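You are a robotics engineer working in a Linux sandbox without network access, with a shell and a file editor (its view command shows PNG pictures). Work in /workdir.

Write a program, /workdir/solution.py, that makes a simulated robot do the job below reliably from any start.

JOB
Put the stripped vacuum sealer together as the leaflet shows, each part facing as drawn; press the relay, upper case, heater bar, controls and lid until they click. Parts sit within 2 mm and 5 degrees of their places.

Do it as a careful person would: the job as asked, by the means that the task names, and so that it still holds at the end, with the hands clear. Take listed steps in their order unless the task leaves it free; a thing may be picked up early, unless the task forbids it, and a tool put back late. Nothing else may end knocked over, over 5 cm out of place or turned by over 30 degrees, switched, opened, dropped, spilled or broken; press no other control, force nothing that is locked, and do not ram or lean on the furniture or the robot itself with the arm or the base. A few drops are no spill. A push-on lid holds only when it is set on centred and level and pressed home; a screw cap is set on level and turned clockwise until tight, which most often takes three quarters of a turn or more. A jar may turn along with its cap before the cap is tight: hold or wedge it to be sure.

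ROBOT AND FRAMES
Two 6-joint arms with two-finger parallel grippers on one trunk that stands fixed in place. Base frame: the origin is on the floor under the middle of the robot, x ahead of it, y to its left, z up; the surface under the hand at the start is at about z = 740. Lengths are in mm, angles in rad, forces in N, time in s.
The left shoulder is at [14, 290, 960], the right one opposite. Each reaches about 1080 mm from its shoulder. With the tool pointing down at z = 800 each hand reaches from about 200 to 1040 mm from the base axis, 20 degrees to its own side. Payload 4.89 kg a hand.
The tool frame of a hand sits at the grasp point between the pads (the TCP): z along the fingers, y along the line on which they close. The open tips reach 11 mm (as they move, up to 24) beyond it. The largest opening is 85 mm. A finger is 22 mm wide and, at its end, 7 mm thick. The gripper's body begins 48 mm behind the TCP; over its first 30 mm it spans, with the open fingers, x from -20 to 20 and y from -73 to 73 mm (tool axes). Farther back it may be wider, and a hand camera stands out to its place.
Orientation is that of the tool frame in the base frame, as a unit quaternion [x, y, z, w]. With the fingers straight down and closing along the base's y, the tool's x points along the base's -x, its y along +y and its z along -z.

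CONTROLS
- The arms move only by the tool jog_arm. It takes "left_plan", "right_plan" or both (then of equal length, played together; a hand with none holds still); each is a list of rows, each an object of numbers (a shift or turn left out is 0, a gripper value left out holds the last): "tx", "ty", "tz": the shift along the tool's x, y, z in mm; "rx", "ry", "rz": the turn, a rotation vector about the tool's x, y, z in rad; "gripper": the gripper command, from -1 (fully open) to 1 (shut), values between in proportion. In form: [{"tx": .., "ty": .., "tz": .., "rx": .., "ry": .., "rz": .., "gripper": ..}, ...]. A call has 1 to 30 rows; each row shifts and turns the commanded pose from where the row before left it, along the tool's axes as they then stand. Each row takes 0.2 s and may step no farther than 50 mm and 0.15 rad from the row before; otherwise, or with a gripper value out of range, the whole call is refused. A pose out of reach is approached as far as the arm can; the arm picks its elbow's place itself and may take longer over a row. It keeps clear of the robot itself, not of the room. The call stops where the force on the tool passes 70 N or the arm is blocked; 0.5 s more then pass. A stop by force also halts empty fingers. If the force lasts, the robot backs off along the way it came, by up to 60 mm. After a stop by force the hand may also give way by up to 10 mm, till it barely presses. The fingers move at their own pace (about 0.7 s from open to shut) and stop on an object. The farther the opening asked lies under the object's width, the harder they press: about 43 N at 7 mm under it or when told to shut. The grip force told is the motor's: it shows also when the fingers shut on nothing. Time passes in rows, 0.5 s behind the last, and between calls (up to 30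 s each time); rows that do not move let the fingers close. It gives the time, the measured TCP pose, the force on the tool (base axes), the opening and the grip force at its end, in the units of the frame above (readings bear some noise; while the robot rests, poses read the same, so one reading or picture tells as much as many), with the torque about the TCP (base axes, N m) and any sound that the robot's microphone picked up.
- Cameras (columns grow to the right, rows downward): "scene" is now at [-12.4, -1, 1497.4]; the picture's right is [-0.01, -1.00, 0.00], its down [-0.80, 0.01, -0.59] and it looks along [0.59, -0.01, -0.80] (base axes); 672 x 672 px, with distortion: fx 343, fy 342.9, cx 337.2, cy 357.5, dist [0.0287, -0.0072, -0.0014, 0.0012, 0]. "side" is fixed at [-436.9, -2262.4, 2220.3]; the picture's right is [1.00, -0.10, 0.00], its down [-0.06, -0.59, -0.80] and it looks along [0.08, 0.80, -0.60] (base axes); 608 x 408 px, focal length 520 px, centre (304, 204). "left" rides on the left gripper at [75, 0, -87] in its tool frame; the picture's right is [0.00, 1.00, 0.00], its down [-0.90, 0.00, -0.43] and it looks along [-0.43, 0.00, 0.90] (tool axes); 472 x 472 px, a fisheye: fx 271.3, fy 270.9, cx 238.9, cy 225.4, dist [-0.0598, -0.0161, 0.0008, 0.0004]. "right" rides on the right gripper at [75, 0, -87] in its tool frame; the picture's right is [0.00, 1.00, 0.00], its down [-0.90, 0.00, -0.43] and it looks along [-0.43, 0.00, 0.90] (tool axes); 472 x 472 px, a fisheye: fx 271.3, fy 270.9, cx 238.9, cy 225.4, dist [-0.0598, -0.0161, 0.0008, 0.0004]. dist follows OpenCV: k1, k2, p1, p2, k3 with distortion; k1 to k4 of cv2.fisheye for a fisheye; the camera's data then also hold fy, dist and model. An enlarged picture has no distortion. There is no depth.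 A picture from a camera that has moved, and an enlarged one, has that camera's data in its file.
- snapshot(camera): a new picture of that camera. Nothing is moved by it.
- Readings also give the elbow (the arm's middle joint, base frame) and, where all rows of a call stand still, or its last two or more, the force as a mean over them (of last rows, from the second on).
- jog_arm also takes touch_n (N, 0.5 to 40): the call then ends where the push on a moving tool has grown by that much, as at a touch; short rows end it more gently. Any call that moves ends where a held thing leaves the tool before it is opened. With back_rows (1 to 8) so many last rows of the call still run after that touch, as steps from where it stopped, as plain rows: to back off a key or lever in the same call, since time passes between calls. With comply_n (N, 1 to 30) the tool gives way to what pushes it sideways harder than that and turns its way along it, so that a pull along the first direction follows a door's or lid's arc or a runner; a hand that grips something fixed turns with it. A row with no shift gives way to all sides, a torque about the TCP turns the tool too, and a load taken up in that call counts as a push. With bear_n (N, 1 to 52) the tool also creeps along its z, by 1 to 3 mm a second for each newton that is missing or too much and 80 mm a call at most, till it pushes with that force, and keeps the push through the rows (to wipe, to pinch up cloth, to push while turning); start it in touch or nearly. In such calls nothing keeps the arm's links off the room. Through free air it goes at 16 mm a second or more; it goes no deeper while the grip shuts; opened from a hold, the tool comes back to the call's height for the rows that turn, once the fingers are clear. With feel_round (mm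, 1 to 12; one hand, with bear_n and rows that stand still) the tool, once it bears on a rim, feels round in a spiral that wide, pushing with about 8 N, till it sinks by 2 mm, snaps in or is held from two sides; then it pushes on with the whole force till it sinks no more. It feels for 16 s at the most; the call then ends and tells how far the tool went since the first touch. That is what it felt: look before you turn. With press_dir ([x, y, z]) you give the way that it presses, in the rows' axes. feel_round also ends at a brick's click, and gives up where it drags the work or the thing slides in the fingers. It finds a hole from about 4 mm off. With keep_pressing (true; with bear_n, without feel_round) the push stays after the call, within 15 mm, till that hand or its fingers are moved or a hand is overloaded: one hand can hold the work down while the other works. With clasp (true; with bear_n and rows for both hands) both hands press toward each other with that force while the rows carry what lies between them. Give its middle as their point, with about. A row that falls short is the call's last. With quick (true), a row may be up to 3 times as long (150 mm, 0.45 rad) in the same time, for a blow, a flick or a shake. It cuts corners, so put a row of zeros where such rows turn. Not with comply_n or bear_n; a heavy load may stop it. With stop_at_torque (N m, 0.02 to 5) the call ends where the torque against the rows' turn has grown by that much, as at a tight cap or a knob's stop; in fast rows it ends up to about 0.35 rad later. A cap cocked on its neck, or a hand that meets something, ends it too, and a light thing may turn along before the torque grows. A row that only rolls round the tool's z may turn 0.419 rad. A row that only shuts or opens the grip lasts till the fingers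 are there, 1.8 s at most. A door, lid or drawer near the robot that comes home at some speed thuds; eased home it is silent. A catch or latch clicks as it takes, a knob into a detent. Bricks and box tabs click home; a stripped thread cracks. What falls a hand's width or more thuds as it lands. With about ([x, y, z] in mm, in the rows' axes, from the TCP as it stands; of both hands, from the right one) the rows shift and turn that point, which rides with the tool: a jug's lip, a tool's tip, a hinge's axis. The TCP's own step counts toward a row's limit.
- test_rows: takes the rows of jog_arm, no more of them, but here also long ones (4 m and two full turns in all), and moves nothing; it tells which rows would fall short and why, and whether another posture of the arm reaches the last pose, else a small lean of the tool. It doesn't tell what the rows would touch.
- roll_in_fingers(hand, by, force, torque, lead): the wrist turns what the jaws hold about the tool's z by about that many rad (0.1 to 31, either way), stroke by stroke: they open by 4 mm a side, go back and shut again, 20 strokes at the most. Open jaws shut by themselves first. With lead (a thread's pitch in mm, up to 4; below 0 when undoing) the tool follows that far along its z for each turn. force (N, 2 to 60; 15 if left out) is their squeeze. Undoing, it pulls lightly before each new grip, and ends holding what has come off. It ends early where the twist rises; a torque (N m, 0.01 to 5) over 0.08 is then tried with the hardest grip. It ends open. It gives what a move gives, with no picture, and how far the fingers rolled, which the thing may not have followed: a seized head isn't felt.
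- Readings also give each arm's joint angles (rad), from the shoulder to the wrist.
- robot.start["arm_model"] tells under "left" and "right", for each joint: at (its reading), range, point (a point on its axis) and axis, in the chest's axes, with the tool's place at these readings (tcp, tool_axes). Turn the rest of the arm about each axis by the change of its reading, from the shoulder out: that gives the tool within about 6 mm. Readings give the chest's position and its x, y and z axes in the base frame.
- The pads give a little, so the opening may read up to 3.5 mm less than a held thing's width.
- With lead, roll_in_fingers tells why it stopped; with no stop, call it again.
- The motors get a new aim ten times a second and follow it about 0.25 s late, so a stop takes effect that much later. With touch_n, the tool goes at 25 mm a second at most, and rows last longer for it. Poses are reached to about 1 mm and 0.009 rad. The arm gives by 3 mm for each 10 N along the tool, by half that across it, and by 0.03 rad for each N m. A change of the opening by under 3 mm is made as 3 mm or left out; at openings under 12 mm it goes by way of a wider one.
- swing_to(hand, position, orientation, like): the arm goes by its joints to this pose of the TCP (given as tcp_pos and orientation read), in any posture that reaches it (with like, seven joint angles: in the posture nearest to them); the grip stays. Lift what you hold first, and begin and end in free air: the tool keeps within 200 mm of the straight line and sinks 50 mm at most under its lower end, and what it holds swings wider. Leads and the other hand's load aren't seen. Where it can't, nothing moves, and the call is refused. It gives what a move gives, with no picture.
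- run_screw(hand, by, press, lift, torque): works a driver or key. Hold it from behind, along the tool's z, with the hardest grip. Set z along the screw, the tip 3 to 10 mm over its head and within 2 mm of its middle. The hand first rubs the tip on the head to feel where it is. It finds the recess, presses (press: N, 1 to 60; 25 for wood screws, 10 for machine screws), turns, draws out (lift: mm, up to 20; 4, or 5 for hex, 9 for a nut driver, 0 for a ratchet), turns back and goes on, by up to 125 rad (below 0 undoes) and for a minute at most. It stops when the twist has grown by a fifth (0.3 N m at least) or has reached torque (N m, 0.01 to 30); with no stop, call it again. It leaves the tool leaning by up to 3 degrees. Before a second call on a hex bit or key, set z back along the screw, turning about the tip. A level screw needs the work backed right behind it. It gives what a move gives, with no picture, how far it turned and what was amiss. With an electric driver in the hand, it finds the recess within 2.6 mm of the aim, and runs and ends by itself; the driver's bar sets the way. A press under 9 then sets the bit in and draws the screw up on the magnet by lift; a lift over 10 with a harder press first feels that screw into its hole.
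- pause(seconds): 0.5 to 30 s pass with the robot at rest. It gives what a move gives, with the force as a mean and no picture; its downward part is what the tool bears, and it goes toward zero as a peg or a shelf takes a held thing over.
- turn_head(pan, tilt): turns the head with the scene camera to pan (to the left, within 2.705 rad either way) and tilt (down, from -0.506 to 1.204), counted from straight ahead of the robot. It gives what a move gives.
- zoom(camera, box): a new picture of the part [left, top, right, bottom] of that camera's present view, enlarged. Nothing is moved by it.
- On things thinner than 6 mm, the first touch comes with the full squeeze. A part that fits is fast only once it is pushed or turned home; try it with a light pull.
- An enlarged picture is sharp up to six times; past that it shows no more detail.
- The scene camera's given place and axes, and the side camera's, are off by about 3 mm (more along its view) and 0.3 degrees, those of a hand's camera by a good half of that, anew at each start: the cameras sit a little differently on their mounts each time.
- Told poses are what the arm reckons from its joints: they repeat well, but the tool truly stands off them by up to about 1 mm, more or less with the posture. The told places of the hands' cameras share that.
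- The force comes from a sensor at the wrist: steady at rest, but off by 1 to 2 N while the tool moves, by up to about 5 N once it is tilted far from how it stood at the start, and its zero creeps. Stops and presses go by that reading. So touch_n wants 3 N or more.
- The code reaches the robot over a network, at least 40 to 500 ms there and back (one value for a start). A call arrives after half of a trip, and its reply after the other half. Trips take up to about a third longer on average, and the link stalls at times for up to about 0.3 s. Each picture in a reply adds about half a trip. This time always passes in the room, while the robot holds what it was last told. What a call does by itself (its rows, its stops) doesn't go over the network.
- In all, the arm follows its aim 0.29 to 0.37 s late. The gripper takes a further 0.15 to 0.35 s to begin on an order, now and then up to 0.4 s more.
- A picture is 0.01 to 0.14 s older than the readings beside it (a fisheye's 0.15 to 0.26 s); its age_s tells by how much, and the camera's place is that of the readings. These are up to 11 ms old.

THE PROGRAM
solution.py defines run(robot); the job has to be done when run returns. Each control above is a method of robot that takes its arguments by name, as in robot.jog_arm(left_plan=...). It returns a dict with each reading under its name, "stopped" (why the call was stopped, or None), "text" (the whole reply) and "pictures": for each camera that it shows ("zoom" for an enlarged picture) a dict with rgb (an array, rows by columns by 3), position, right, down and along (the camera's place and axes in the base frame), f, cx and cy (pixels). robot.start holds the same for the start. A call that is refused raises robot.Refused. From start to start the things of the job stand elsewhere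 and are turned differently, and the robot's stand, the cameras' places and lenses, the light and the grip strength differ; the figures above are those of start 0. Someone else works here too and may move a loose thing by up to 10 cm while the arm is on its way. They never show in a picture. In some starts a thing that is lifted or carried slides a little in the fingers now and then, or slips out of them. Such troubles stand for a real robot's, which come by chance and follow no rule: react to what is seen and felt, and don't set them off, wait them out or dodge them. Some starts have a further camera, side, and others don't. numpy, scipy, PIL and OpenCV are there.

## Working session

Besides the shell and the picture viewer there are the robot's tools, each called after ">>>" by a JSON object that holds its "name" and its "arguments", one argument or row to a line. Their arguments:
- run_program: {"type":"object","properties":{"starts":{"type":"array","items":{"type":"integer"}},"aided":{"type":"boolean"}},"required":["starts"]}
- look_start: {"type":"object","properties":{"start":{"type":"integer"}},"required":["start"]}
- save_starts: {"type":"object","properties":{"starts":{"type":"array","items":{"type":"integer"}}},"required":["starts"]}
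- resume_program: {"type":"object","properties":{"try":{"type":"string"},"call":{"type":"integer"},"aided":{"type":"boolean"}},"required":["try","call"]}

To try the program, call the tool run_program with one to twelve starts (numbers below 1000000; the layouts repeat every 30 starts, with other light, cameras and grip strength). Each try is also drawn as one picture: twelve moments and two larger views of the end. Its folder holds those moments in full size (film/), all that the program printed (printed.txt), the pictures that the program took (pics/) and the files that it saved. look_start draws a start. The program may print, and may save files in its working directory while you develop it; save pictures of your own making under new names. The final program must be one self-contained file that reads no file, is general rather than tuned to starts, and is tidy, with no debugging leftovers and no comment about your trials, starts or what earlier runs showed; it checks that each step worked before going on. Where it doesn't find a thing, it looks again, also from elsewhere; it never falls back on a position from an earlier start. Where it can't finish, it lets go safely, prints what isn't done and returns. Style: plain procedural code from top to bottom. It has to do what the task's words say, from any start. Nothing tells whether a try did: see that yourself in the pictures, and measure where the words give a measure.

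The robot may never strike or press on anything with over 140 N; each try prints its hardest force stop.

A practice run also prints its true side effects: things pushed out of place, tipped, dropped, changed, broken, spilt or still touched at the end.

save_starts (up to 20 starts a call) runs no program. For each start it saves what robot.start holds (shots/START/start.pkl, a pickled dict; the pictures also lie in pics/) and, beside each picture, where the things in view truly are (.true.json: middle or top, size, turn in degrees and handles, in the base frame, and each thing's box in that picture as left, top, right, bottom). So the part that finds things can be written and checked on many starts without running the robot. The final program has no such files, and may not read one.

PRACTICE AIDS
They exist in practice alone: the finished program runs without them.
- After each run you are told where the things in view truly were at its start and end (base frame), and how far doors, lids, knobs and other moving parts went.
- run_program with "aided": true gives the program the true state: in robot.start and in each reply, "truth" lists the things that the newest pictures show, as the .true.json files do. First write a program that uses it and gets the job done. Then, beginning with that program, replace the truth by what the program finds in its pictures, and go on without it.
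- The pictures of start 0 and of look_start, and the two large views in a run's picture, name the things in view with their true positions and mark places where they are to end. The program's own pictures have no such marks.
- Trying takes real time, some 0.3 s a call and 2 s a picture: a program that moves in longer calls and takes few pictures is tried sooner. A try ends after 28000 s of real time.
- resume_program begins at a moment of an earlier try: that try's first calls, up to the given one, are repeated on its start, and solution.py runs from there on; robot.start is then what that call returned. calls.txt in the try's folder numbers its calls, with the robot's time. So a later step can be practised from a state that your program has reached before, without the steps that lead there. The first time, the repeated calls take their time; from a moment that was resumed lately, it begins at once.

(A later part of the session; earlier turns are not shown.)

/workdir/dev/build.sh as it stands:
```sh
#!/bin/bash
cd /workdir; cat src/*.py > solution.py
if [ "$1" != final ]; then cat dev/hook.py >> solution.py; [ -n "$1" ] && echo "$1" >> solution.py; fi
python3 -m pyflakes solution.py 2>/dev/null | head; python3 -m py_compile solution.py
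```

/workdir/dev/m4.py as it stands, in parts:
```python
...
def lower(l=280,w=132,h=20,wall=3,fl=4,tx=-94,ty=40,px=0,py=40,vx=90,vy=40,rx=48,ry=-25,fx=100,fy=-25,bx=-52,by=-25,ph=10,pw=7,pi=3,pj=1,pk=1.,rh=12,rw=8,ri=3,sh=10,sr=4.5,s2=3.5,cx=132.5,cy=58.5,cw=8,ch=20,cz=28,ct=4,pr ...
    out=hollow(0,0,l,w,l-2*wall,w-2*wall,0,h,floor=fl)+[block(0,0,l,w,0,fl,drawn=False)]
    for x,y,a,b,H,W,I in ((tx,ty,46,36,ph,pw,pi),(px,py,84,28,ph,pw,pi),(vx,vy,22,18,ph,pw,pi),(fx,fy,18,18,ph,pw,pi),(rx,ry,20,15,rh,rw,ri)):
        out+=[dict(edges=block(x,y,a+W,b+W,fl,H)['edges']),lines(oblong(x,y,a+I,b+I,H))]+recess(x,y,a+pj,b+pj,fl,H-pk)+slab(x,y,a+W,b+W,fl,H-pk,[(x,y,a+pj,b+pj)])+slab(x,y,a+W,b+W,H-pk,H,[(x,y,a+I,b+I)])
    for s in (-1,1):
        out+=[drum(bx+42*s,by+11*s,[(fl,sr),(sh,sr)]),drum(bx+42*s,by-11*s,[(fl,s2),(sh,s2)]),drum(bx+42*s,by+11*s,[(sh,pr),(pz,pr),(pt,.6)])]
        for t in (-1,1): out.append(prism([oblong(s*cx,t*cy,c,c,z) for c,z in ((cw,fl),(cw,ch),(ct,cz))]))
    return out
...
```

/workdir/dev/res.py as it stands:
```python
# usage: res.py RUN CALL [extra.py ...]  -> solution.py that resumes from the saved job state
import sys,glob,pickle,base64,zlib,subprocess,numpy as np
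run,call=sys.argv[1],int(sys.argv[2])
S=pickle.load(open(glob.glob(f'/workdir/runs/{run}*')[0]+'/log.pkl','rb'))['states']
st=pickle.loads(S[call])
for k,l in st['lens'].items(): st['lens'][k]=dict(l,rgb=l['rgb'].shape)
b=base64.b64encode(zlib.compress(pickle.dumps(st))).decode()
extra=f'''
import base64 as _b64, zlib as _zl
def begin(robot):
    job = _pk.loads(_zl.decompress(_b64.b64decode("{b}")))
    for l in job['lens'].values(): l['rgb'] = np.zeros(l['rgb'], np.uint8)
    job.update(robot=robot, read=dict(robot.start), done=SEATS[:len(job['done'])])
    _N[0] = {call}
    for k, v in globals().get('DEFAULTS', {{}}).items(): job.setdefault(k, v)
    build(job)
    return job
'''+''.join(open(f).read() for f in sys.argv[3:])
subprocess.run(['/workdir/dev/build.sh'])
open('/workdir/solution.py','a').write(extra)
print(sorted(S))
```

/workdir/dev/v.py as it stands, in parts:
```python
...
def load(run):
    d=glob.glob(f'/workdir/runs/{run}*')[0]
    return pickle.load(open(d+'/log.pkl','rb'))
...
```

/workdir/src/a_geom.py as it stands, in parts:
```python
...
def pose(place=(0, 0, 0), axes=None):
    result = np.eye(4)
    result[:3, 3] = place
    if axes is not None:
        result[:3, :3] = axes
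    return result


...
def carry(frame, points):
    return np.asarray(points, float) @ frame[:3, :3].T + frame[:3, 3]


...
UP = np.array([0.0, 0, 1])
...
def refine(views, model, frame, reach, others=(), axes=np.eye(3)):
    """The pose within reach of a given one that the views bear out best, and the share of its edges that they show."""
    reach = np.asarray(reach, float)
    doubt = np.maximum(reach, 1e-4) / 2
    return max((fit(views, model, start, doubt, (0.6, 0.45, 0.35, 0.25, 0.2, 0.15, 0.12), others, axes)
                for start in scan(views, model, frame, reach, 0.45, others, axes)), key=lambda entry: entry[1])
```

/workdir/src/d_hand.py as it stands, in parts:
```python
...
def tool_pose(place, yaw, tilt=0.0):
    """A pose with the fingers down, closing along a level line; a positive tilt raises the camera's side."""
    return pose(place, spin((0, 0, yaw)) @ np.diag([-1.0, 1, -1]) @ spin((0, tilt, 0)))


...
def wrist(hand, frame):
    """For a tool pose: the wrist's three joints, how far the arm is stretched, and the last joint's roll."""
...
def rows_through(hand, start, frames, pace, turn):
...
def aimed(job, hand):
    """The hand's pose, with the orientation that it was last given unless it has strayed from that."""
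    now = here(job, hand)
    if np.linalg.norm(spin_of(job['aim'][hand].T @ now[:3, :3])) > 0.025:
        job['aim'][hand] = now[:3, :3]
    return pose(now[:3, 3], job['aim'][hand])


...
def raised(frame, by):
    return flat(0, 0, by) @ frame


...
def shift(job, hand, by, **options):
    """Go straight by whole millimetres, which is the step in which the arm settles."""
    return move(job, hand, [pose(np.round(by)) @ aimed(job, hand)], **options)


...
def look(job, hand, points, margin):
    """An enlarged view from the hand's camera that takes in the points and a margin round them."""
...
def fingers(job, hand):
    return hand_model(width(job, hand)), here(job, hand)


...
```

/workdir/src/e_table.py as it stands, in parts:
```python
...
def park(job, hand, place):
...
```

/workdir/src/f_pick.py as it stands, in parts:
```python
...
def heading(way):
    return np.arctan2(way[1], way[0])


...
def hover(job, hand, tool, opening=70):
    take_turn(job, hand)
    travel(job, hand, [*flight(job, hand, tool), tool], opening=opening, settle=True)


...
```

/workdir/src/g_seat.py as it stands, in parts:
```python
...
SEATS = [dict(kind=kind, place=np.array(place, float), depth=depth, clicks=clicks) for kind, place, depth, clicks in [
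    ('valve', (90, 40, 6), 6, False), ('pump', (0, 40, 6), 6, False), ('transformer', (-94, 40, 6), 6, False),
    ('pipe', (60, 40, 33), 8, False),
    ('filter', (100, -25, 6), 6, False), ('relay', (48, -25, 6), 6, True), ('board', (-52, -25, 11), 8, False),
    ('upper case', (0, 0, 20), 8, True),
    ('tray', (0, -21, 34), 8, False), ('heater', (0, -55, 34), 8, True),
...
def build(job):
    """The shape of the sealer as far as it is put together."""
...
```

View /workdir/pics/m.png

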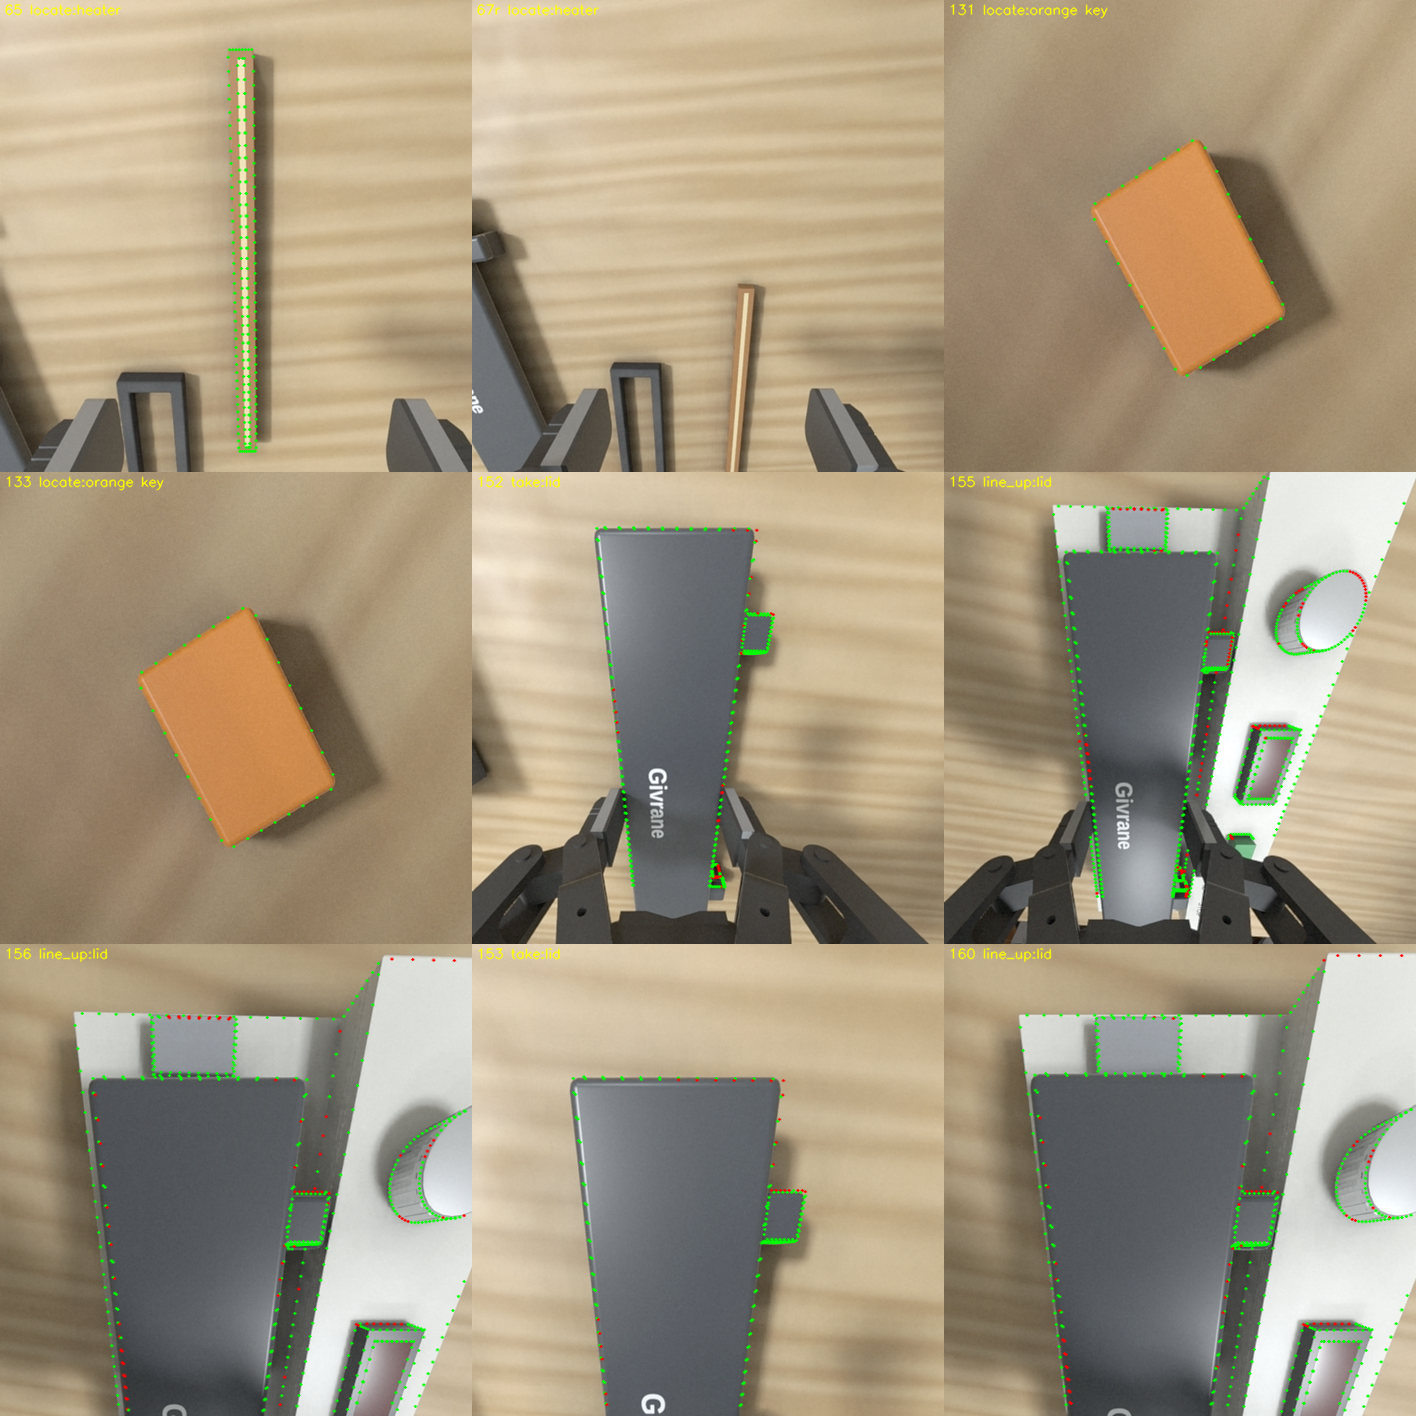

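```bash
cd /workdir && cat > dev/x2.py <<'E'
def _run(robot):
    job = begin(robot)
    hand = 'left'; job['load'] = None
    c = job['case']['pose']; yaw = heading(c[:3, 0])
    job['done'] = SEATS[:]; build(job)
    shift(job, hand, 40 * UP, opening=70)
    for (x, y, z, dyaw, m) in [(-110, -25, 50, 0, 45), (110, -25, 50, np.pi, 45), (-60, 42, 70, np.pi / 2, 55), (67, 42, 70, np.pi / 2, 55), (-60, 10, 60, -np.pi / 2, 60), (85, 0, 60, -np.pi / 2, 50)]:
        P = carry(c, (x, y, z))
        for back in (75, 0):
            tool = tool_pose(P + 60 * UP, yaw + dyaw) @ pose((-back, 0, 0))
            try:
                hover(job, hand, tool)
                v = look(job, hand, P[None], m)
                refine([v], job['built'], c, (2, 2, 0, 0, 0, .005), [fingers(job, hand)])
            except Hitch: pass
    park(job, 'left', 'aside'); park(job, 'right', 'high')
    hand = 'right'; out = []
    for tilt in (0, -0.62, 0.95):
        for yw in ((0,) if tilt == 0 else (-90, -45, 0, 45, 90, 180)):
            for y in (-500, -350, -200, -50):
                lo, hi = 180, 620
                for _ in range(5):
                    x = (lo + hi) / 2
                    tool = tool_pose((x, y, 770), np.radians(yw), tilt)
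                    mid = pose((600, y, 900), tool[:3, :3])
                    r = robot.test_rows(right_plan=rows_through(hand, aimed(job, hand), [mid, raised(tool, 100), tool], 90, 0.35)[:30])
                    t = ' '.join(l for l in r['text'].split('\n') if not l.startswith(('left_', 'right_', 't:', 'chest', 'head')))
                    bad = 'short' in t and 'none' not in t.lower() and 'no row' not in t.lower()
                    out.append((tilt, yw, x, y, bad, t))
                    if bad: lo = x
                    else: hi = x
    _pk.dump(out, open('reach.pkl', 'wb')); print(out[0], out[1], out[2], list(r))
E
python3 dev/res.py 014_start0 479 dev/x2.py
```

```text
[18, 42, 61, 80, 99, 118, 147, 166, 186, 215, 286, 315, 332, 362, 407, 422, 442, 461, 479]
```

>>> {"name": "resume_program", "arguments": {
  "try": "014_start0",
  "call": 510
}}

```text
start 0: the program ran to its end; ended at 1210 s after 288 calls; force stops 0; side effects: none; picture: runs/015_start0/film.png
truly, at the start (base frame, mm): lower case middle [542.0, -50.0, 754.0], turned -173.0 degrees; transformer middle [463.0, -365.0, 759.0], turned -179.0 degrees; small pump middle [618.0, -453.0, 757.0], turned -41.0 degrees; air valve middle [508.0, -288.0, 757.0], turned -26.0 degrees; air filter middle [579.0, -276.0, 750.0], turned 5.0 degrees; air pipe middle [823.0, -459.0, 748.0], turned 33.0 degrees; control board middle [760.0, -324.0, 748.0], turned -89.0 degrees; drip tray middle [644.0, 440.0, 747.0], turned 27.0 degrees; oblong gasket middle [779.0, 247.0, 746.0], turned 173.0 degrees; relay middle [700.0, -324.0, 747.0], turned 82.0 degrees; upper case middle [796.0, -44.0, 766.0], turned -89.0 degrees; heater bar middle [632.0, 316.0, 746.0], turned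 -6.0 degrees; lid catch middle [665.0, -286.0, 746.0], turned 93.0 degrees; lid catch middle [745.0, -414.0, 746.0], turned 51.0 degrees; green key top middle [894.0, -340.0, 747.0], turned 78.0 degrees; orange key top middle [886.0, -403.0, 747.0], turned 154.0 degrees
truly, at the end (base frame, mm): lower case middle [542.0, -50.0, 754.0], turned -173.0 degrees; transformer middle [639.0, -79.0, 765.0], turned -173.0 degrees; small pump middle [547.0, -90.0, 763.0], turned -173.0 degrees; air valve middle [457.0, -100.0, 763.0], turned 7.0 degrees; air filter middle [439.0, -38.0, 756.0], turned 12.0 degrees; air pipe middle [488.0, -97.0, 781.0], turned 6.0 degrees; control board middle [591.0, -18.0, 759.0], turned 7.0 degrees; drip tray middle [539.0, -30.0, 781.0], turned 7.0 degrees; oblong gasket middle [539.0, -30.0, 784.0], turned -173.0 degrees; relay middle [491.0, -31.0, 756.0], turned 7.0 degrees; upper case middle [542.0, -50.0, 786.0], turned -173.0 degrees; heater bar middle [535.0, 5.0, 780.0], turned 7.0 degrees; lid catch middle [666.0, -4.0, 783.0], turned -173.0 degrees; lid catch middle [410.0, -36.0, 783.0], turned -173.0 degrees; green key top middle [515.0, -96.0, 804.0], turned 7.0 degrees; orange key top middle [480.0, -100.0, 804.0], turned -172.0 degrees
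(0, 0, 400.0, -500, False, 'every row is in reach') (0, 0, 290.0, -500, True, "right hand would fall short: row 10, 11 (row 10: the arm would meet the robot's body; short by 11.0 mm and 0.0 rad; another posture of the arm reaches the last pose)") (0, 0, 345.0, -500, False, 'every row is in reach') ['stopped', 'text', 'right hand would fall short', 'pictures']
```

```bash
cd /workdir && cat > dev/f4.py <<'E'
from v import *
R=pickle.load(open('runs/015_start0/reach.pkl','rb'))
from collections import defaultdict
G=defaultdict(list)
for t,yw,x,y,bad,tx in R: G[(t,yw,y)].append((x,bad,tx))
for k,L in G.items():
    ok=[x for x,b,_ in L if not b];bad=[(x,tx) for x,b,tx in L if b]
    if not bad or not ok: print(k,'all ok' if ok else 'none '+bad[0][1][30:110]);continue
    x=min(ok);W=wrist('right',tool_pose((x,k[2],770),np.radians(k[1]),k[0]));tx=max(bad)[1]
    print(k,int(x),W['joints'].round().astype(int).tolist(),int(W['stretch']),'%.1f'%W['roll'],tx[tx.index('(')+7:][:28])
E
python3 dev/f4.py; python3 dev/v.py 015_start0 0,1,2,4,5,6,8,10,11 3 1
```

```text
(0, 0, -500) 331 [[331, -500, 1012], [260, -430, 1012], [166, -525, 1012]] 158 0.8 : the arm would meet the rob
(0, 0, -350) 331 [[331, -350, 1012], [234, -326, 1012], [202, -455, 1012]] 155 0.2 : the arm would meet the rob
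(0, 0, -200) 221 [[221, -200, 1012], [130, -241, 1012], [186, -363, 1012]] 147 -0.4 : the arm would meet the rob
(0, 0, -50) all ok
(-0.62, -90, -500) 345 [[345, -359, 967], [250, -334, 949], [215, -462, 949]] 161 -1.2 : the arm would meet the rob
(-0.62, -90, -350) 248 [[249, -209, 967], [157, -243, 991], [203, -368, 991]] 155 -2.0 : the arm would meet the rob
(-0.62, -90, -200) 235 [[235, -59, 967], [171, -122, 1012], [265, -217, 1012]] 293 -2.5 : the arm would meet the rob
(-0.62, -90, -50) 235 [[235, 91, 967], [188, 19, 1018], [299, -54, 1018]] 441 -2.7 : the arm would meet the rob
(-0.62, -45, -500) 441 [[342, -401, 967], [266, -366, 911], [211, -488, 911]] 172 -0.3  the arm would meet the robo
(-0.62, -45, -350) 386 [[287, -251, 967], [196, -264, 928], [216, -396, 928]] 160 -0.8  the arm would meet the robo
(-0.62, -45, -200) 276 [[177, -101, 967], [108, -173, 969], [206, -265, 969]] 213 -1.6 : the arm would meet the rob
(-0.62, -45, -50) 276 [[177, 49, 967], [128, -36, 985], [243, -102, 985]] 367 -1.9 : the arm would meet the rob
(-0.62, 0, -500) 468 [[328, -500, 967], [265, -437, 922], [171, -531, 922]] 161 0.7  the arm would meet the robo
(-0.62, 0, -350) 468 [[328, -350, 967], [248, -330, 910], [216, -459, 910]] 168 0.2  the arm would meet the robo
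(-0.62, 0, -200) 358 [[218, -200, 967], [142, -235, 913], [198, -356, 913]] 159 -0.4  the arm would meet the robo
(-0.62, 0, -50) 303 [[163, -50, 967], [109, -125, 928], [217, -203, 928]] 269 -0.8 : the arm would meet the rob
(-0.62, 45, -500) 372 [[273, -599, 967], [238, -510, 995], [114, -558, 995]] 152 2.1 : the arm would meet the rob
(-0.62, 45, -350) 455 [[356, -449, 967], [272, -397, 952], [201, -509, 952]] 166 1.3  the arm would meet the robo
(-0.62, 45, -200) 413 [[314, -299, 967], [224, -295, 924], [217, -428, 924]] 161 0.7  the arm would meet the robo
(-0.62, 45, -50) 276 [[177, -149, 967], [114, -202, 909], [199, -304, 909]] 188 0.1 : the arm would meet the rob
(-0.62, 90, -500) 235 [[235, -641, 967], [221, -560, 1024], [89, -584, 1024]] 178 3.0 : the arm would meet the rob
(-0.62, 90, -350) 331 [[331, -491, 967], [265, -429, 1011], [175, -527, 1011]] 164 2.4 : the arm would meet the rob
(-0.62, 90, -200) 331 [[331, -341, 967], [234, -320, 981], [207, -451, 981]] 151 1.8 : the arm would meet the rob
(-0.62, 90, -50) 235 [[235, -191, 967], [148, -231, 938], [205, -352, 938]] 161 1.0 : the arm would meet the rob
(-0.62, 180, -500) all ok
(-0.62, 180, -350) all ok
(-0.62, 180, -200) all ok
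(-0.62, 180, -50) all ok
(0.95, -90, -500) 235 [[235, -697, 911], [227, -639, 992], [95, -658, 992]] 242 -0.1 : the arm would meet the rob
(0.95, -90, -350) 303 [[304, -547, 911], [268, -493, 987], [157, -566, 987]] 177 -0.4 : the arm would meet the rob
(0.95, -90, -200) 345 [[345, -397, 911], [264, -362, 959], [212, -485, 959]] 165 -0.9 : the arm would meet the rob
(0.95, -90, -50) 290 [[290, -247, 911], [194, -263, 889], [216, -394, 889]] 173 -1.8 : the arm would meet the rob
(0.95, -45, -500) 207 [[347, -639, 911], [316, -588, 991], [202, -657, 991]] 277 0.1 : the arm would meet the rob
(0.95, -45, -350) 221 [[360, -489, 911], [315, -453, 992], [232, -557, 992]] 221 -0.1 : the arm would meet the rob
(0.95, -45, -200) 207 [[347, -339, 911], [282, -327, 986], [257, -458, 986]] 202 -0.4 : the arm would meet the rob
(0.95, -45, -50) 207 [[347, -189, 911], [267, -215, 965], [307, -342, 965]] 259 -0.8 : the arm would meet the rob
(0.95, 0, -500) all ok
(0.95, 0, -350) all ok
(0.95, 0, -200) all ok
(0.95, 0, -50) all ok
(0.95, 45, -500) 207 [[347, -361, 911], [267, -339, 968], [232, -467, 968]] 178 0.8 : the arm would meet the rob
(0.95, 45, -350) 207 [[347, -211, 911], [285, -226, 988], [317, -356, 988]] 266 0.3 : the arm would meet the rob
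(0.95, 45, -200) 207 [[347, -61, 911], [298, -94, 992], [374, -204, 992]] 382 0.1 : the arm would meet the rob
(0.95, 45, -50) 207 [[347, 89, 911], [307, 46, 992], [405, -44, 992]] 511 -0.0 : the arm would meet the rob
(0.95, 90, -500) 331 [[331, -303, 911], [232, -297, 902], [224, -430, 902]] 173 1.7 : the arm would meet the rob
(0.95, 90, -350) 235 [[235, -153, 911], [167, -196, 970], [238, -309, 970]] 209 0.7 : the arm would meet the rob
(0.95, 90, -200) 235 [[235, -3, 911], [191, -55, 984], [293, -141, 984]] 364 0.5 : the arm would meet the rob
(0.95, 90, -50) 235 [[235, 147, 911], [203, 92, 988], [318, 25, 988]] 515 0.3 : the arm would meet the rob
(0.95, 180, -500) 551 [[354, -500, 911], [303, -455, 838], [215, -555, 838]] 238 -2.7 : the arm would meet the rob
(0.95, 180, -350) 523 [[327, -350, 911], [269, -335, 830], [237, -465, 830]] 223 -3.0 : the arm would meet the rob
(0.95, 180, -200) 468 [[272, -200, 911], [215, -221, 831], [261, -346, 831]] 249 2.9 : the arm would meet the rob
(0.95, 180, -50) 455 [[258, -50, 911], [207, -98, 839], [299, -195, 839]] 349 2.6 : the arm would meet the rob
```

View /workdir/pics/m.png

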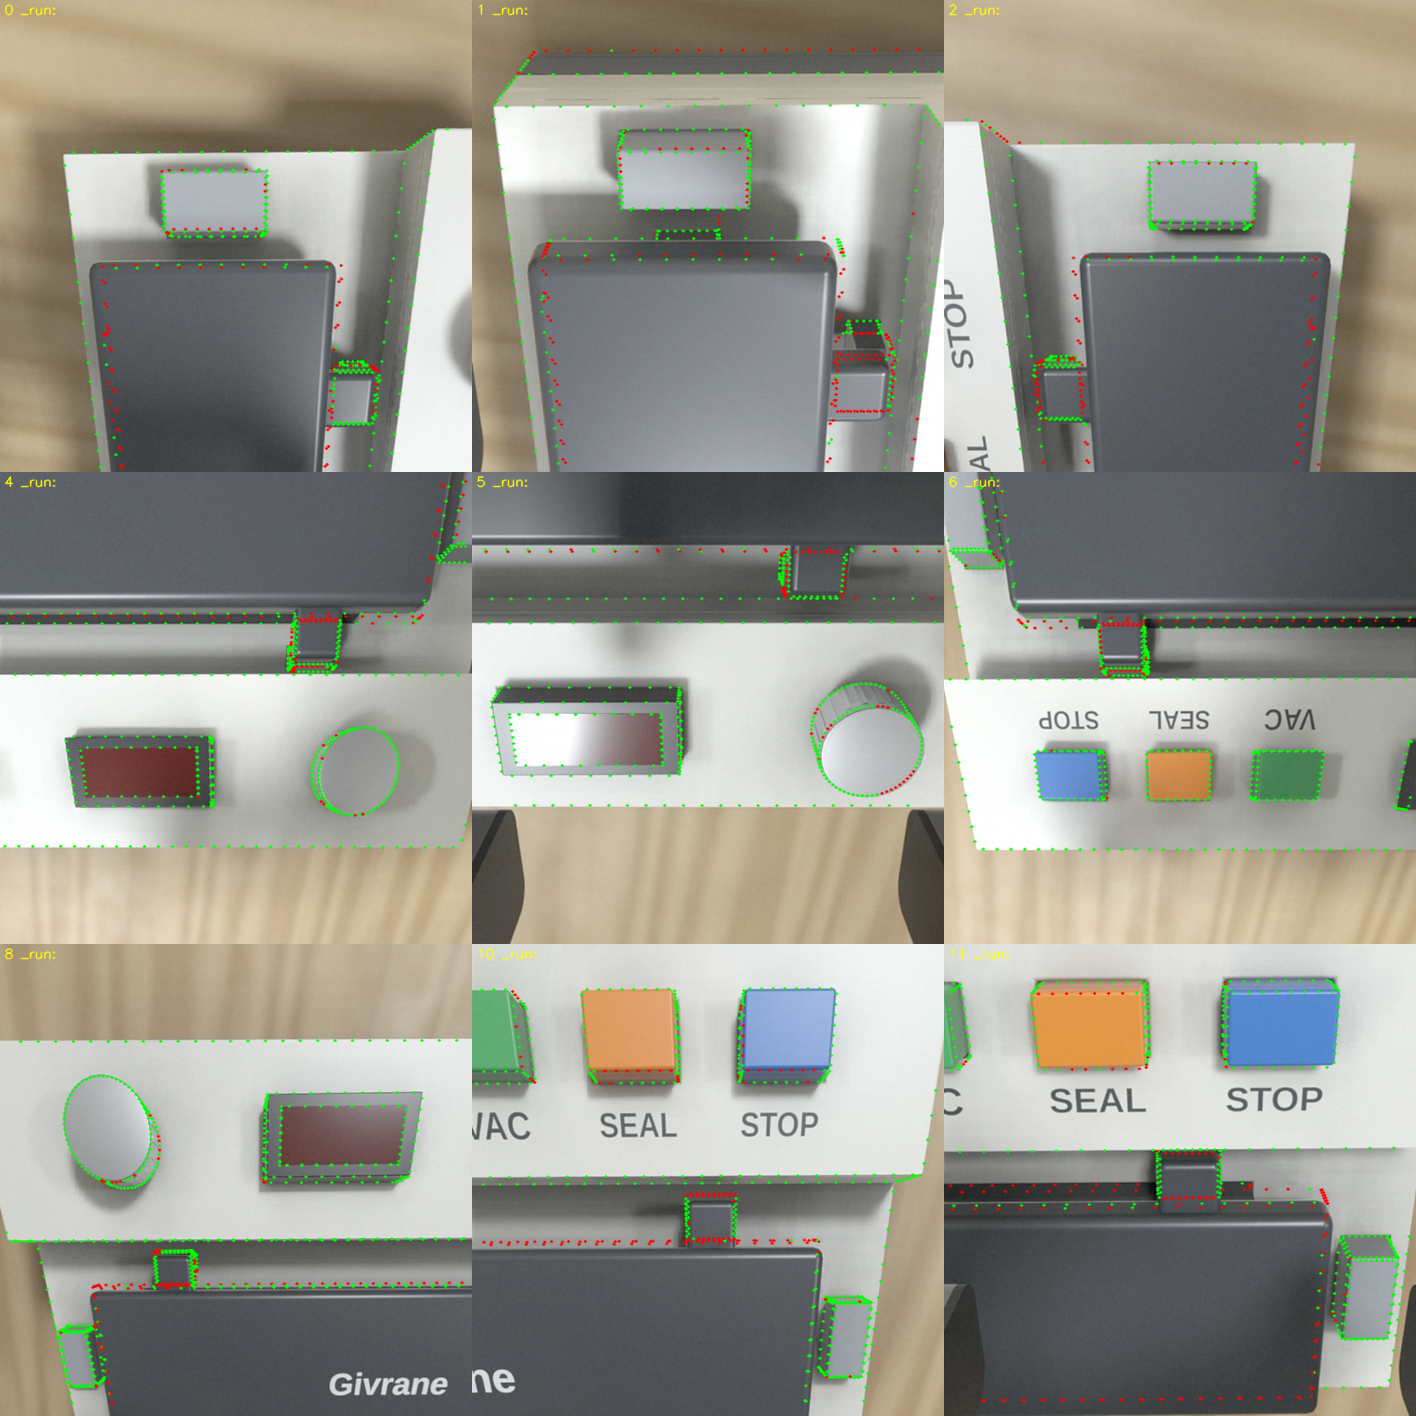

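```bash
cd /workdir; ls; ls src dev; wc -l src/*.py; cat dev/build.sh; cat src/a_geom.py
```

```text
__pycache__
dev
pics
runs
shots
solution.py
src
start0
dev:
ba.py
build.sh
c1.py
c2.py
c3.py
c4.py
d1.py
d2.py
d3.py
d4.py
d5.py
d6.py
e1.py
e2.py
e3.py
e4.py
e5.py
ed.py
f1.py
f2.py
f3.py
f4.py
hook.py
lib.py
m1.py
m2.py
m3.pkl
m3.py
m4.py
m5.py
m6.py
mont.py
rect.py
res.py
s.py
upto.py
v.py
w.py
x1.py
x2.py
xlib.py

src:
a_geom.py
b_parts.py
c_find.py
d_hand.py
e_table.py
f_pick.py
g_seat.py
  331 src/a_geom.py
   99 src/b_parts.py
  206 src/c_find.py
  214 src/d_hand.py
  185 src/e_table.py
  247 src/f_pick.py
  246 src/g_seat.py
 1528 total
#!/bin/bash
cd /workdir; cat src/*.py > solution.py
if [ "$1" != final ]; then cat dev/hook.py >> solution.py; [ -n "$1" ] && echo "$1" >> solution.py; fi
python3 -m pyflakes solution.py 2>/dev/null | head; python3 -m py_compile solution.py
from functools import lru_cache

import cv2
import numpy as np
from scipy.spatial.transform import Rotation

# ---------------------------------------------------------------- poses


def spin(vector):
    return Rotation.from_rotvec(np.asarray(vector, float)).as_matrix()


def spin_of(matrix):
    return Rotation.from_matrix(matrix[:3, :3]).as_rotvec()


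def pose(place=(0, 0, 0), axes=None):
    result = np.eye(4)
    result[:3, 3] = place
    if axes is not None:
        result[:3, :3] = axes
    return result


def flat(x, y, z, yaw=0.0):
    return pose((x, y, z), spin((0, 0, yaw)))


def carry(frame, points):
    return np.asarray(points, float) @ frame[:3, :3].T + frame[:3, 3]


def unit(vectors):
    return vectors / np.maximum(np.linalg.norm(vectors, axis=-1, keepdims=True), 1e-9)


def wrap(angle):
    return (angle + np.pi) % (2 * np.pi) - np.pi


inverse = np.linalg.inv
UP = np.array([0.0, 0, 1])

# ---------------------------------------------------------------- shapes
# A shape is a list of pieces. A piece has bounding planes (it hides what lies behind it), edges, or both.
# An edge is a row: its two ends, the normals of its two faces, and 1 where it shows as a crease.


def prism(rings, colour=None, drawn=True):
    """A convex solid through a stack of equally long, anticlockwise rings of points."""
    rings = np.asarray(rings, float)
    after = np.roll(rings, -1, 1)
    count = rings.shape[1]
    sides = unit(np.cross(after[:-1] - rings[:-1] + after[1:] - rings[1:], rings[1:] - rings[:-1]))
    axis = unit(np.cross(rings[0, 1] - rings[0, 0], rings[0, 2] - rings[0, 1]))
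    caps = np.tile(axis, (1, count, 1))
    layers = np.concatenate([-caps, sides, caps])
    around = np.concatenate([rings, after, layers[:-1], layers[1:]], -1).reshape(-1, 12)
    upward = np.concatenate([rings[:-1], rings[1:], np.roll(sides, 1, 1), sides], -1).reshape(-1, 12)
    edges = np.vstack([around, upward])
    edges = np.column_stack([edges, (edges[:, 6:9] * edges[:, 9:12]).sum(1) < 0.8])
    normals = np.vstack([sides.reshape(-1, 3), -axis, axis])
    anchors = np.vstack([rings[:-1].reshape(-1, 3), rings[0, 0], rings[-1, 0]])
    return dict(planes=np.column_stack([normals, (normals * anchors).sum(1)]), corners=rings.reshape(-1, 3),
                edges=edges if drawn else edges[:0], colour=colour)


def oblong(x, y, length, width, z, cut=0.0):
    a, b = length / 2, width / 2
    if not cut:
        return [(x + a, y - b, z), (x + a, y + b, z), (x - a, y + b, z), (x - a, y - b, z)]
    return [(x + u, y + v, z) for u, v in ((a, cut - b), (a, b - cut), (a - cut, b), (cut - a, b),
                                           (-a, b - cut), (-a, cut - b), (cut - a, -b), (a - cut, -b))]


def block(x, y, length, width, low, high, colour=None, foot=0.0, head=0.0, cut=0.0, drawn=True):
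    """An upright box, with chamfers round its foot and head and on its upright edges."""
    steps = ([(low, foot)] if foot else []) + [(low + foot, 0), (high - head, 0)] + ([(high, head)] if head else [])
    return prism([oblong(x, y, length - 2 * i, width - 2 * i, z, cut) for z, i in steps], colour, drawn)


def drum(x, y, steps, colour=None, lying=False):
    """A round solid through (height, radius) steps; a lying one has its axis along x, at (y, z) = (x, y)."""
    turns = np.arange(32) * np.pi / 16
    rings = np.array([np.column_stack([x + r * np.cos(turns), y + r * np.sin(turns), z + 0 * turns])
                      for z, r in steps])
    return prism(rings[..., [2, 0, 1]] if lying else rings, colour)


def lines(points, closed=True, normal=(0, 0, 1)):
    points = np.asarray(points, float)
    ends = np.column_stack([points, np.roll(points, -1, 0)])[:None if closed else -1]
    return dict(edges=np.column_stack([ends, np.tile([*normal, *normal, 1], (len(ends), 1))]))


def circle(x, y, z, radius):
    turns = np.arange(16) * np.pi / 8
    return lines(np.column_stack([x + radius * np.cos(turns), y + radius * np.sin(turns), z + 0 * turns]))


def slab(x, y, length, width, low, high, holes, colour=None):
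    """The hiding pieces of a plate with holes (x, y, length, width) right through it."""
    cuts = sorted({y - width / 2, y + width / 2} | {h[1] + s * h[3] / 2 for h in holes for s in (-1, 1)})
    pieces = []
    for near, far in zip(cuts, cuts[1:]):
        crossed = sorted(h for h in holes if abs((near + far) / 2 - h[1]) < h[3] / 2)
        ends = [x - length / 2] + [h[0] + s * h[2] / 2 for h in crossed for s in (-1, 1)] + [x + length / 2]
        pieces += [block((a + b) / 2, (near + far) / 2, b - a, far - near, low, high, colour, drawn=False)
                   for a, b in zip(ends[::2], ends[1::2])]
    return pieces


def recess(x, y, length, width, low, high):
    return [lines(oblong(x, y, length, width, z)) for z in (low, high)]


def hollow(x, y, length, width, inner_length, inner_width, low, high, colour=None, floor=None):
    """Four walls round a hole."""
    return ([dict(edges=block(x, y, length, width, low, high)['edges'])]
            + recess(x, y, inner_length, inner_width, low if floor is None else floor, high)
            + slab(x, y, length, width, low, high, [(x, y, inner_length, inner_width)], colour))


def moved(piece, by):
    result = dict(piece, edges=piece['edges'] + np.r_[by, by, np.zeros(7)])
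    if 'planes' in piece:
        normals = piece['planes'][:, :3]
        result.update(corners=piece['corners'] + by,
                      planes=np.column_stack([normals, piece['planes'][:, 3] + normals @ by]))
    return result


def shape(pieces):
    """Join the pieces and set points along their edges; those on long edges count for less."""
    solids = [p for p in pieces if 'planes' in p]
    edges = np.vstack([p['edges'] for p in pieces])
    lengths = np.linalg.norm(edges[:, 3:6] - edges[:, :3], axis=1)
    counts = np.maximum(np.round(lengths / np.clip(lengths / 8, 1.3, 5)), 1).astype(int)
    index = np.repeat(np.arange(len(edges)), counts)
    share = np.concatenate([(np.arange(n) + 0.5) / n for n in counts])
    rows = edges[index]
    corners = np.vstack([edges[:, :3], edges[:, 3:6]] + [p['corners'] for p in solids])
    return dict(edges=edges, index=index, share=share, solids=solids, corners=corners,
                points=rows[:, :3] + share[:, None] * (rows[:, 3:6] - rows[:, :3]),
                ways=unit(rows[:, 3:6] - rows[:, :3]), faces=rows[:, 6:12].reshape(-1, 2, 3),
                crease=rows[:, 12] > 0, weight=np.minimum(lengths / 1.3, np.sqrt(12 / lengths)).clip(0, 1)[index],
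                planes=np.vstack([p['planes'] for p in solids]),
                starts=np.cumsum([0] + [len(p['planes']) for p in solids[:-1]]),
                middle=(corners.min(0) + corners.max(0)) / 2, size=np.ptp(corners, axis=0))


def box_points(middle, size, spacing):
    steps = [np.linspace(-0.5, 0.5, int(extent / spacing) + 2) for extent in size]
    shares = np.stack(np.meshgrid(*steps), -1).reshape(-1, 3)
    return middle + size * shares[np.abs(shares).max(1) == 0.5]


def box_corners(model, frame, margin=0):
    return carry(frame, box_points(model['middle'], model['size'] + 2 * margin, 1e3))


def strike(model, origins, rays, swell=0.0):
    """How far each ray runs before it enters each solid of the model; infinite where it misses."""
    normals, offsets = model['planes'][:, :3], model['planes'][:, 3]
    rate = rays @ normals.T
    reach = (offsets + swell - origins @ normals.T) / np.where(np.abs(rate) < 1e-9, 1e-9, rate)
    enter = np.maximum(np.maximum.reduceat(np.where(rate <= -1e-9, reach, 0), model['starts'], 1), 0)
    leave = np.minimum.reduceat(np.where(rate > -1e-9, reach, 1e9), model['starts'], 1)
    return np.where(leave > enter + 0.02, enter, np.inf)


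def hidden(model, frame, points, eye):
    back = inverse(frame)
    points = carry(back, points)
    return np.isfinite(strike(model, points, unit(carry(back, eye) - points), -0.05)).any(1)


def in_sight(model, frame, eye, others=(), among=True):
    """The indices of the model's edge points that an eye sees, past the other (model, frame) pairs."""
    local = carry(inverse(frame), eye)
    facing = np.einsum('ijk,ik->ij', model['faces'], local - model['points']) > 0
    seen = np.flatnonzero(among & ((facing[:, 0] != facing[:, 1]) | (model['crease'] & facing.any(1))))
    for other, place in [(model, frame), *others]:
        seen = seen[~hidden(other, place, carry(frame, model['points'][seen]), eye)]
    return seen


# ---------------------------------------------------------------- fitting shapes to pictures
# A view holds a picture without distortion: image, f, centre and the camera's frame.

SCATTER = (np.arange(5000)[:, None] * 1.1127757 ** -np.arange(1.0, 7) + 0.5) % 1 - 0.5


def project(view, points):
    local = carry(inverse(view['frame']), points)
    return view['f'] * local[..., :2] / np.maximum(local[..., 2:], 1) + view['centre']


def sample(image, pixels):
    grid = pixels.astype(np.float32).reshape(len(pixels), -1, 2)
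    found = cv2.remap(image, grid, None, cv2.INTER_LINEAR, borderMode=cv2.BORDER_REPLICATE)
    return found.reshape(pixels.shape[:-1] + image.shape[2:])


def look_up(image, pixels):
    x, y = np.moveaxis(np.clip(np.round(pixels), 0, np.array(image.shape[1::-1]) - 1).astype(int), -1, 0)
    return image[y, x]


def within(view, pixels):
    return ((pixels > 4) & (pixels < np.array(view['image'].shape[1::-1]) - 5)).all(-1)


def edges_in(view, model, frame, others=()):
    """The visible edge points that lie within the picture: indices, places, pixels and pixel normals."""
    points = carry(frame, model['points'])
    pixels = project(view, points)
    seen = in_sight(model, frame, view['frame'][:3, 3], others, within(view, pixels))
    along = project(view, points[seen] + model['ways'][seen] @ frame[:3, :3].T) - pixels[seen]
    return seen, points[seen], pixels[seen], unit(along)[:, ::-1] * (1, -1)


def contrast(view, pixels, normals, reach):
    """How clear an edge there is, from 0 to 1, at each whole pixel across the given edge points."""
    across = np.arange(-reach - 2, reach + 3)[None, :, None, None] * normals[:, None, None]
    along = np.array([-3, -1.5, 0, 1.5, 3])[None, None, :, None] * (normals[:, ::-1] * (1, -1))[:, None, None]
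    profile = sample(view['image'], pixels[:, None, None] + across + along).mean(2)
    slope = np.linalg.norm(profile[:, 2:] - profile[:, :-2], axis=-1)
    before, here, after = slope[:, :-2], slope[:, 1:-1], slope[:, 2:]
    peak = (here >= before) & (here > after)
    offset = np.arange(-reach, reach + 1) + 0.5 * (after - before) / np.maximum(2 * here - before - after, 1e-6)
    return np.where(peak, here ** 2 / (here ** 2 + view['grain'] ** 2), 0), np.where(peak, offset, 0)


def match(view, pixels, normals, spread):
    """For each edge point, the offset of the likeliest edge in the picture and the trust in it."""
    clear, offset = contrast(view, pixels, normals, int(2.5 * spread) + 1)
    merit = clear * np.exp(-0.5 * (offset / spread) ** 2)
    best = (np.arange(len(pixels)), merit.argmax(1))
    return offset[best], merit[best]


def pull(view, points, normals, pivot):
    """How far each edge point moves across its edge, in pixels, for a shift in space and a turn about the pivot."""
    local = carry(inverse(view['frame']), points)
    slope = np.column_stack([normals, -(normals * local[:, :2]).sum(1) / local[:, 2]])
    rows = (slope * view['f'] / local[:, 2:]) @ view['frame'][:3, :3].T
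    return np.column_stack([rows, np.cross(points - pivot, rows)])


def nudge(frame, pivot, step):
    turn = spin(step[3:])
    return pose(pivot + step[:3] - turn @ pivot, turn) @ frame


def camera_frame(picture):
    return pose(picture['position'], spin(spin_of(np.column_stack([picture[k] for k in ('right', 'down', 'along')]))))


def make_view(picture, frame):
    image = cv2.GaussianBlur((picture['rgb'].astype(np.float32) + 8) ** 0.7, (0, 0), 0.8)
    slope = np.linalg.norm(cv2.blur(image[:, 2:] - image[:, :-2], (1, 7)), axis=-1)
    return dict(frame=frame, f=picture['f'], centre=np.array([picture['cx'], picture['cy']]) - 0.5,
                rgb=picture['rgb'], image=image, grain=3.5 * float(np.percentile(slope, 40)) + 0.1)


def pixel_size(view, point):
    return carry(inverse(view['frame']), point)[2] / view['f']


def fit(views, model, frame, doubt, spreads, others=(), axes=np.eye(3)):
    """Draw a pose onto the pictures' edges. Doubt is how far it may shift along and turn about the axes.
    Gives the pose and the share of its edges that the pictures bear out."""
    first, merit = frame, 0.0
    basis = np.kron(np.eye(2), axes)
    stiffness = basis @ np.diag(np.asarray(doubt, float) ** -2) @ basis.T
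    for spread in spreads:
        pivot = carry(frame, model['middle'])
        normal = stiffness.copy()
        drive = stiffness @ np.r_[carry(first, model['middle']) - pivot, spin_of(first @ inverse(frame))]
        merits, weights = [], []
        for view in views:
            seen, points, pixels, normals = edges_in(view, model, frame, others)
            if len(seen) < 4:
                continue
            size = pixel_size(view, points.mean(0))
            blur = max(spread / size, 1.1)
            offsets, trust = match(view, pixels, normals, blur)
            rows = pull(view, points, normals, pivot)
            weight = trust * model['weight'][seen] / blur ** 2
            normal += rows.T @ (rows * weight[:, None])
            drive += rows.T @ (weight * offsets)
            merits.append(trust)
            weights.append(model['weight'][seen])
        if not merits:
            return frame, 0.0
        merit = float(np.average(np.concatenate(merits), weights=np.concatenate(weights)))
        frame = nudge(frame, pivot, np.linalg.solve(normal, drive))
    return frame, merit


def scan(views, model, frame, reach, leeway, others, axes):
    """Of many poses within reach (shifts along and turns about the axes), the few whose edges match best."""
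    pivot = carry(frame, model['middle'])
    steps = 2 * SCATTER * reach @ np.kron(np.eye(2), axes).T
    scores = np.zeros(len(steps))
    for view in views:
        seen, points, pixels, normals = edges_in(view, model, frame, others)
        some = slice(None, None, len(seen) // 700 + 1)
        if len(seen) >= 4:
            offsets = np.round(pull(view, points[some], normals[some], pivot) @ steps.T).astype(int).clip(-120, 120)
            most, blur = np.abs(offsets).max() + 2, max(leeway / pixel_size(view, points.mean(0)), 0.8)
            clear = contrast(view, pixels[some], normals[some], most)[0]
            eased = np.max([np.roll(clear, k, 1) * np.exp(-0.5 * (k / blur) ** 2)
                            for k in range(-int(2.5 * blur), int(2.5 * blur) + 1)], 0)
            scores += model['weight'][seen][some] @ np.take_along_axis(eased, offsets + most, 1)
    corners, found = box_corners(model, np.eye(4)), []
    for step in steps[np.argsort(-scores * (1 - 0.02 * (SCATTER ** 2).sum(1)))[:150]]:
        tried = nudge(frame, pivot, step)
        if len(found) < 3 and all(np.abs(carry(tried - other, corners)).max() > 3 * leeway for other in found):
            found.append(tried)
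    return found


def refine(views, model, frame, reach, others=(), axes=np.eye(3)):
    """The pose within reach of a given one that the views bear out best, and the share of its edges that they show."""
    reach = np.asarray(reach, float)
    doubt = np.maximum(reach, 1e-4) / 2
    return max((fit(views, model, start, doubt, (0.6, 0.45, 0.35, 0.25, 0.2, 0.15, 0.12), others, axes)
                for start in scan(views, model, frame, reach, 0.45, others, axes)), key=lambda entry: entry[1])
```

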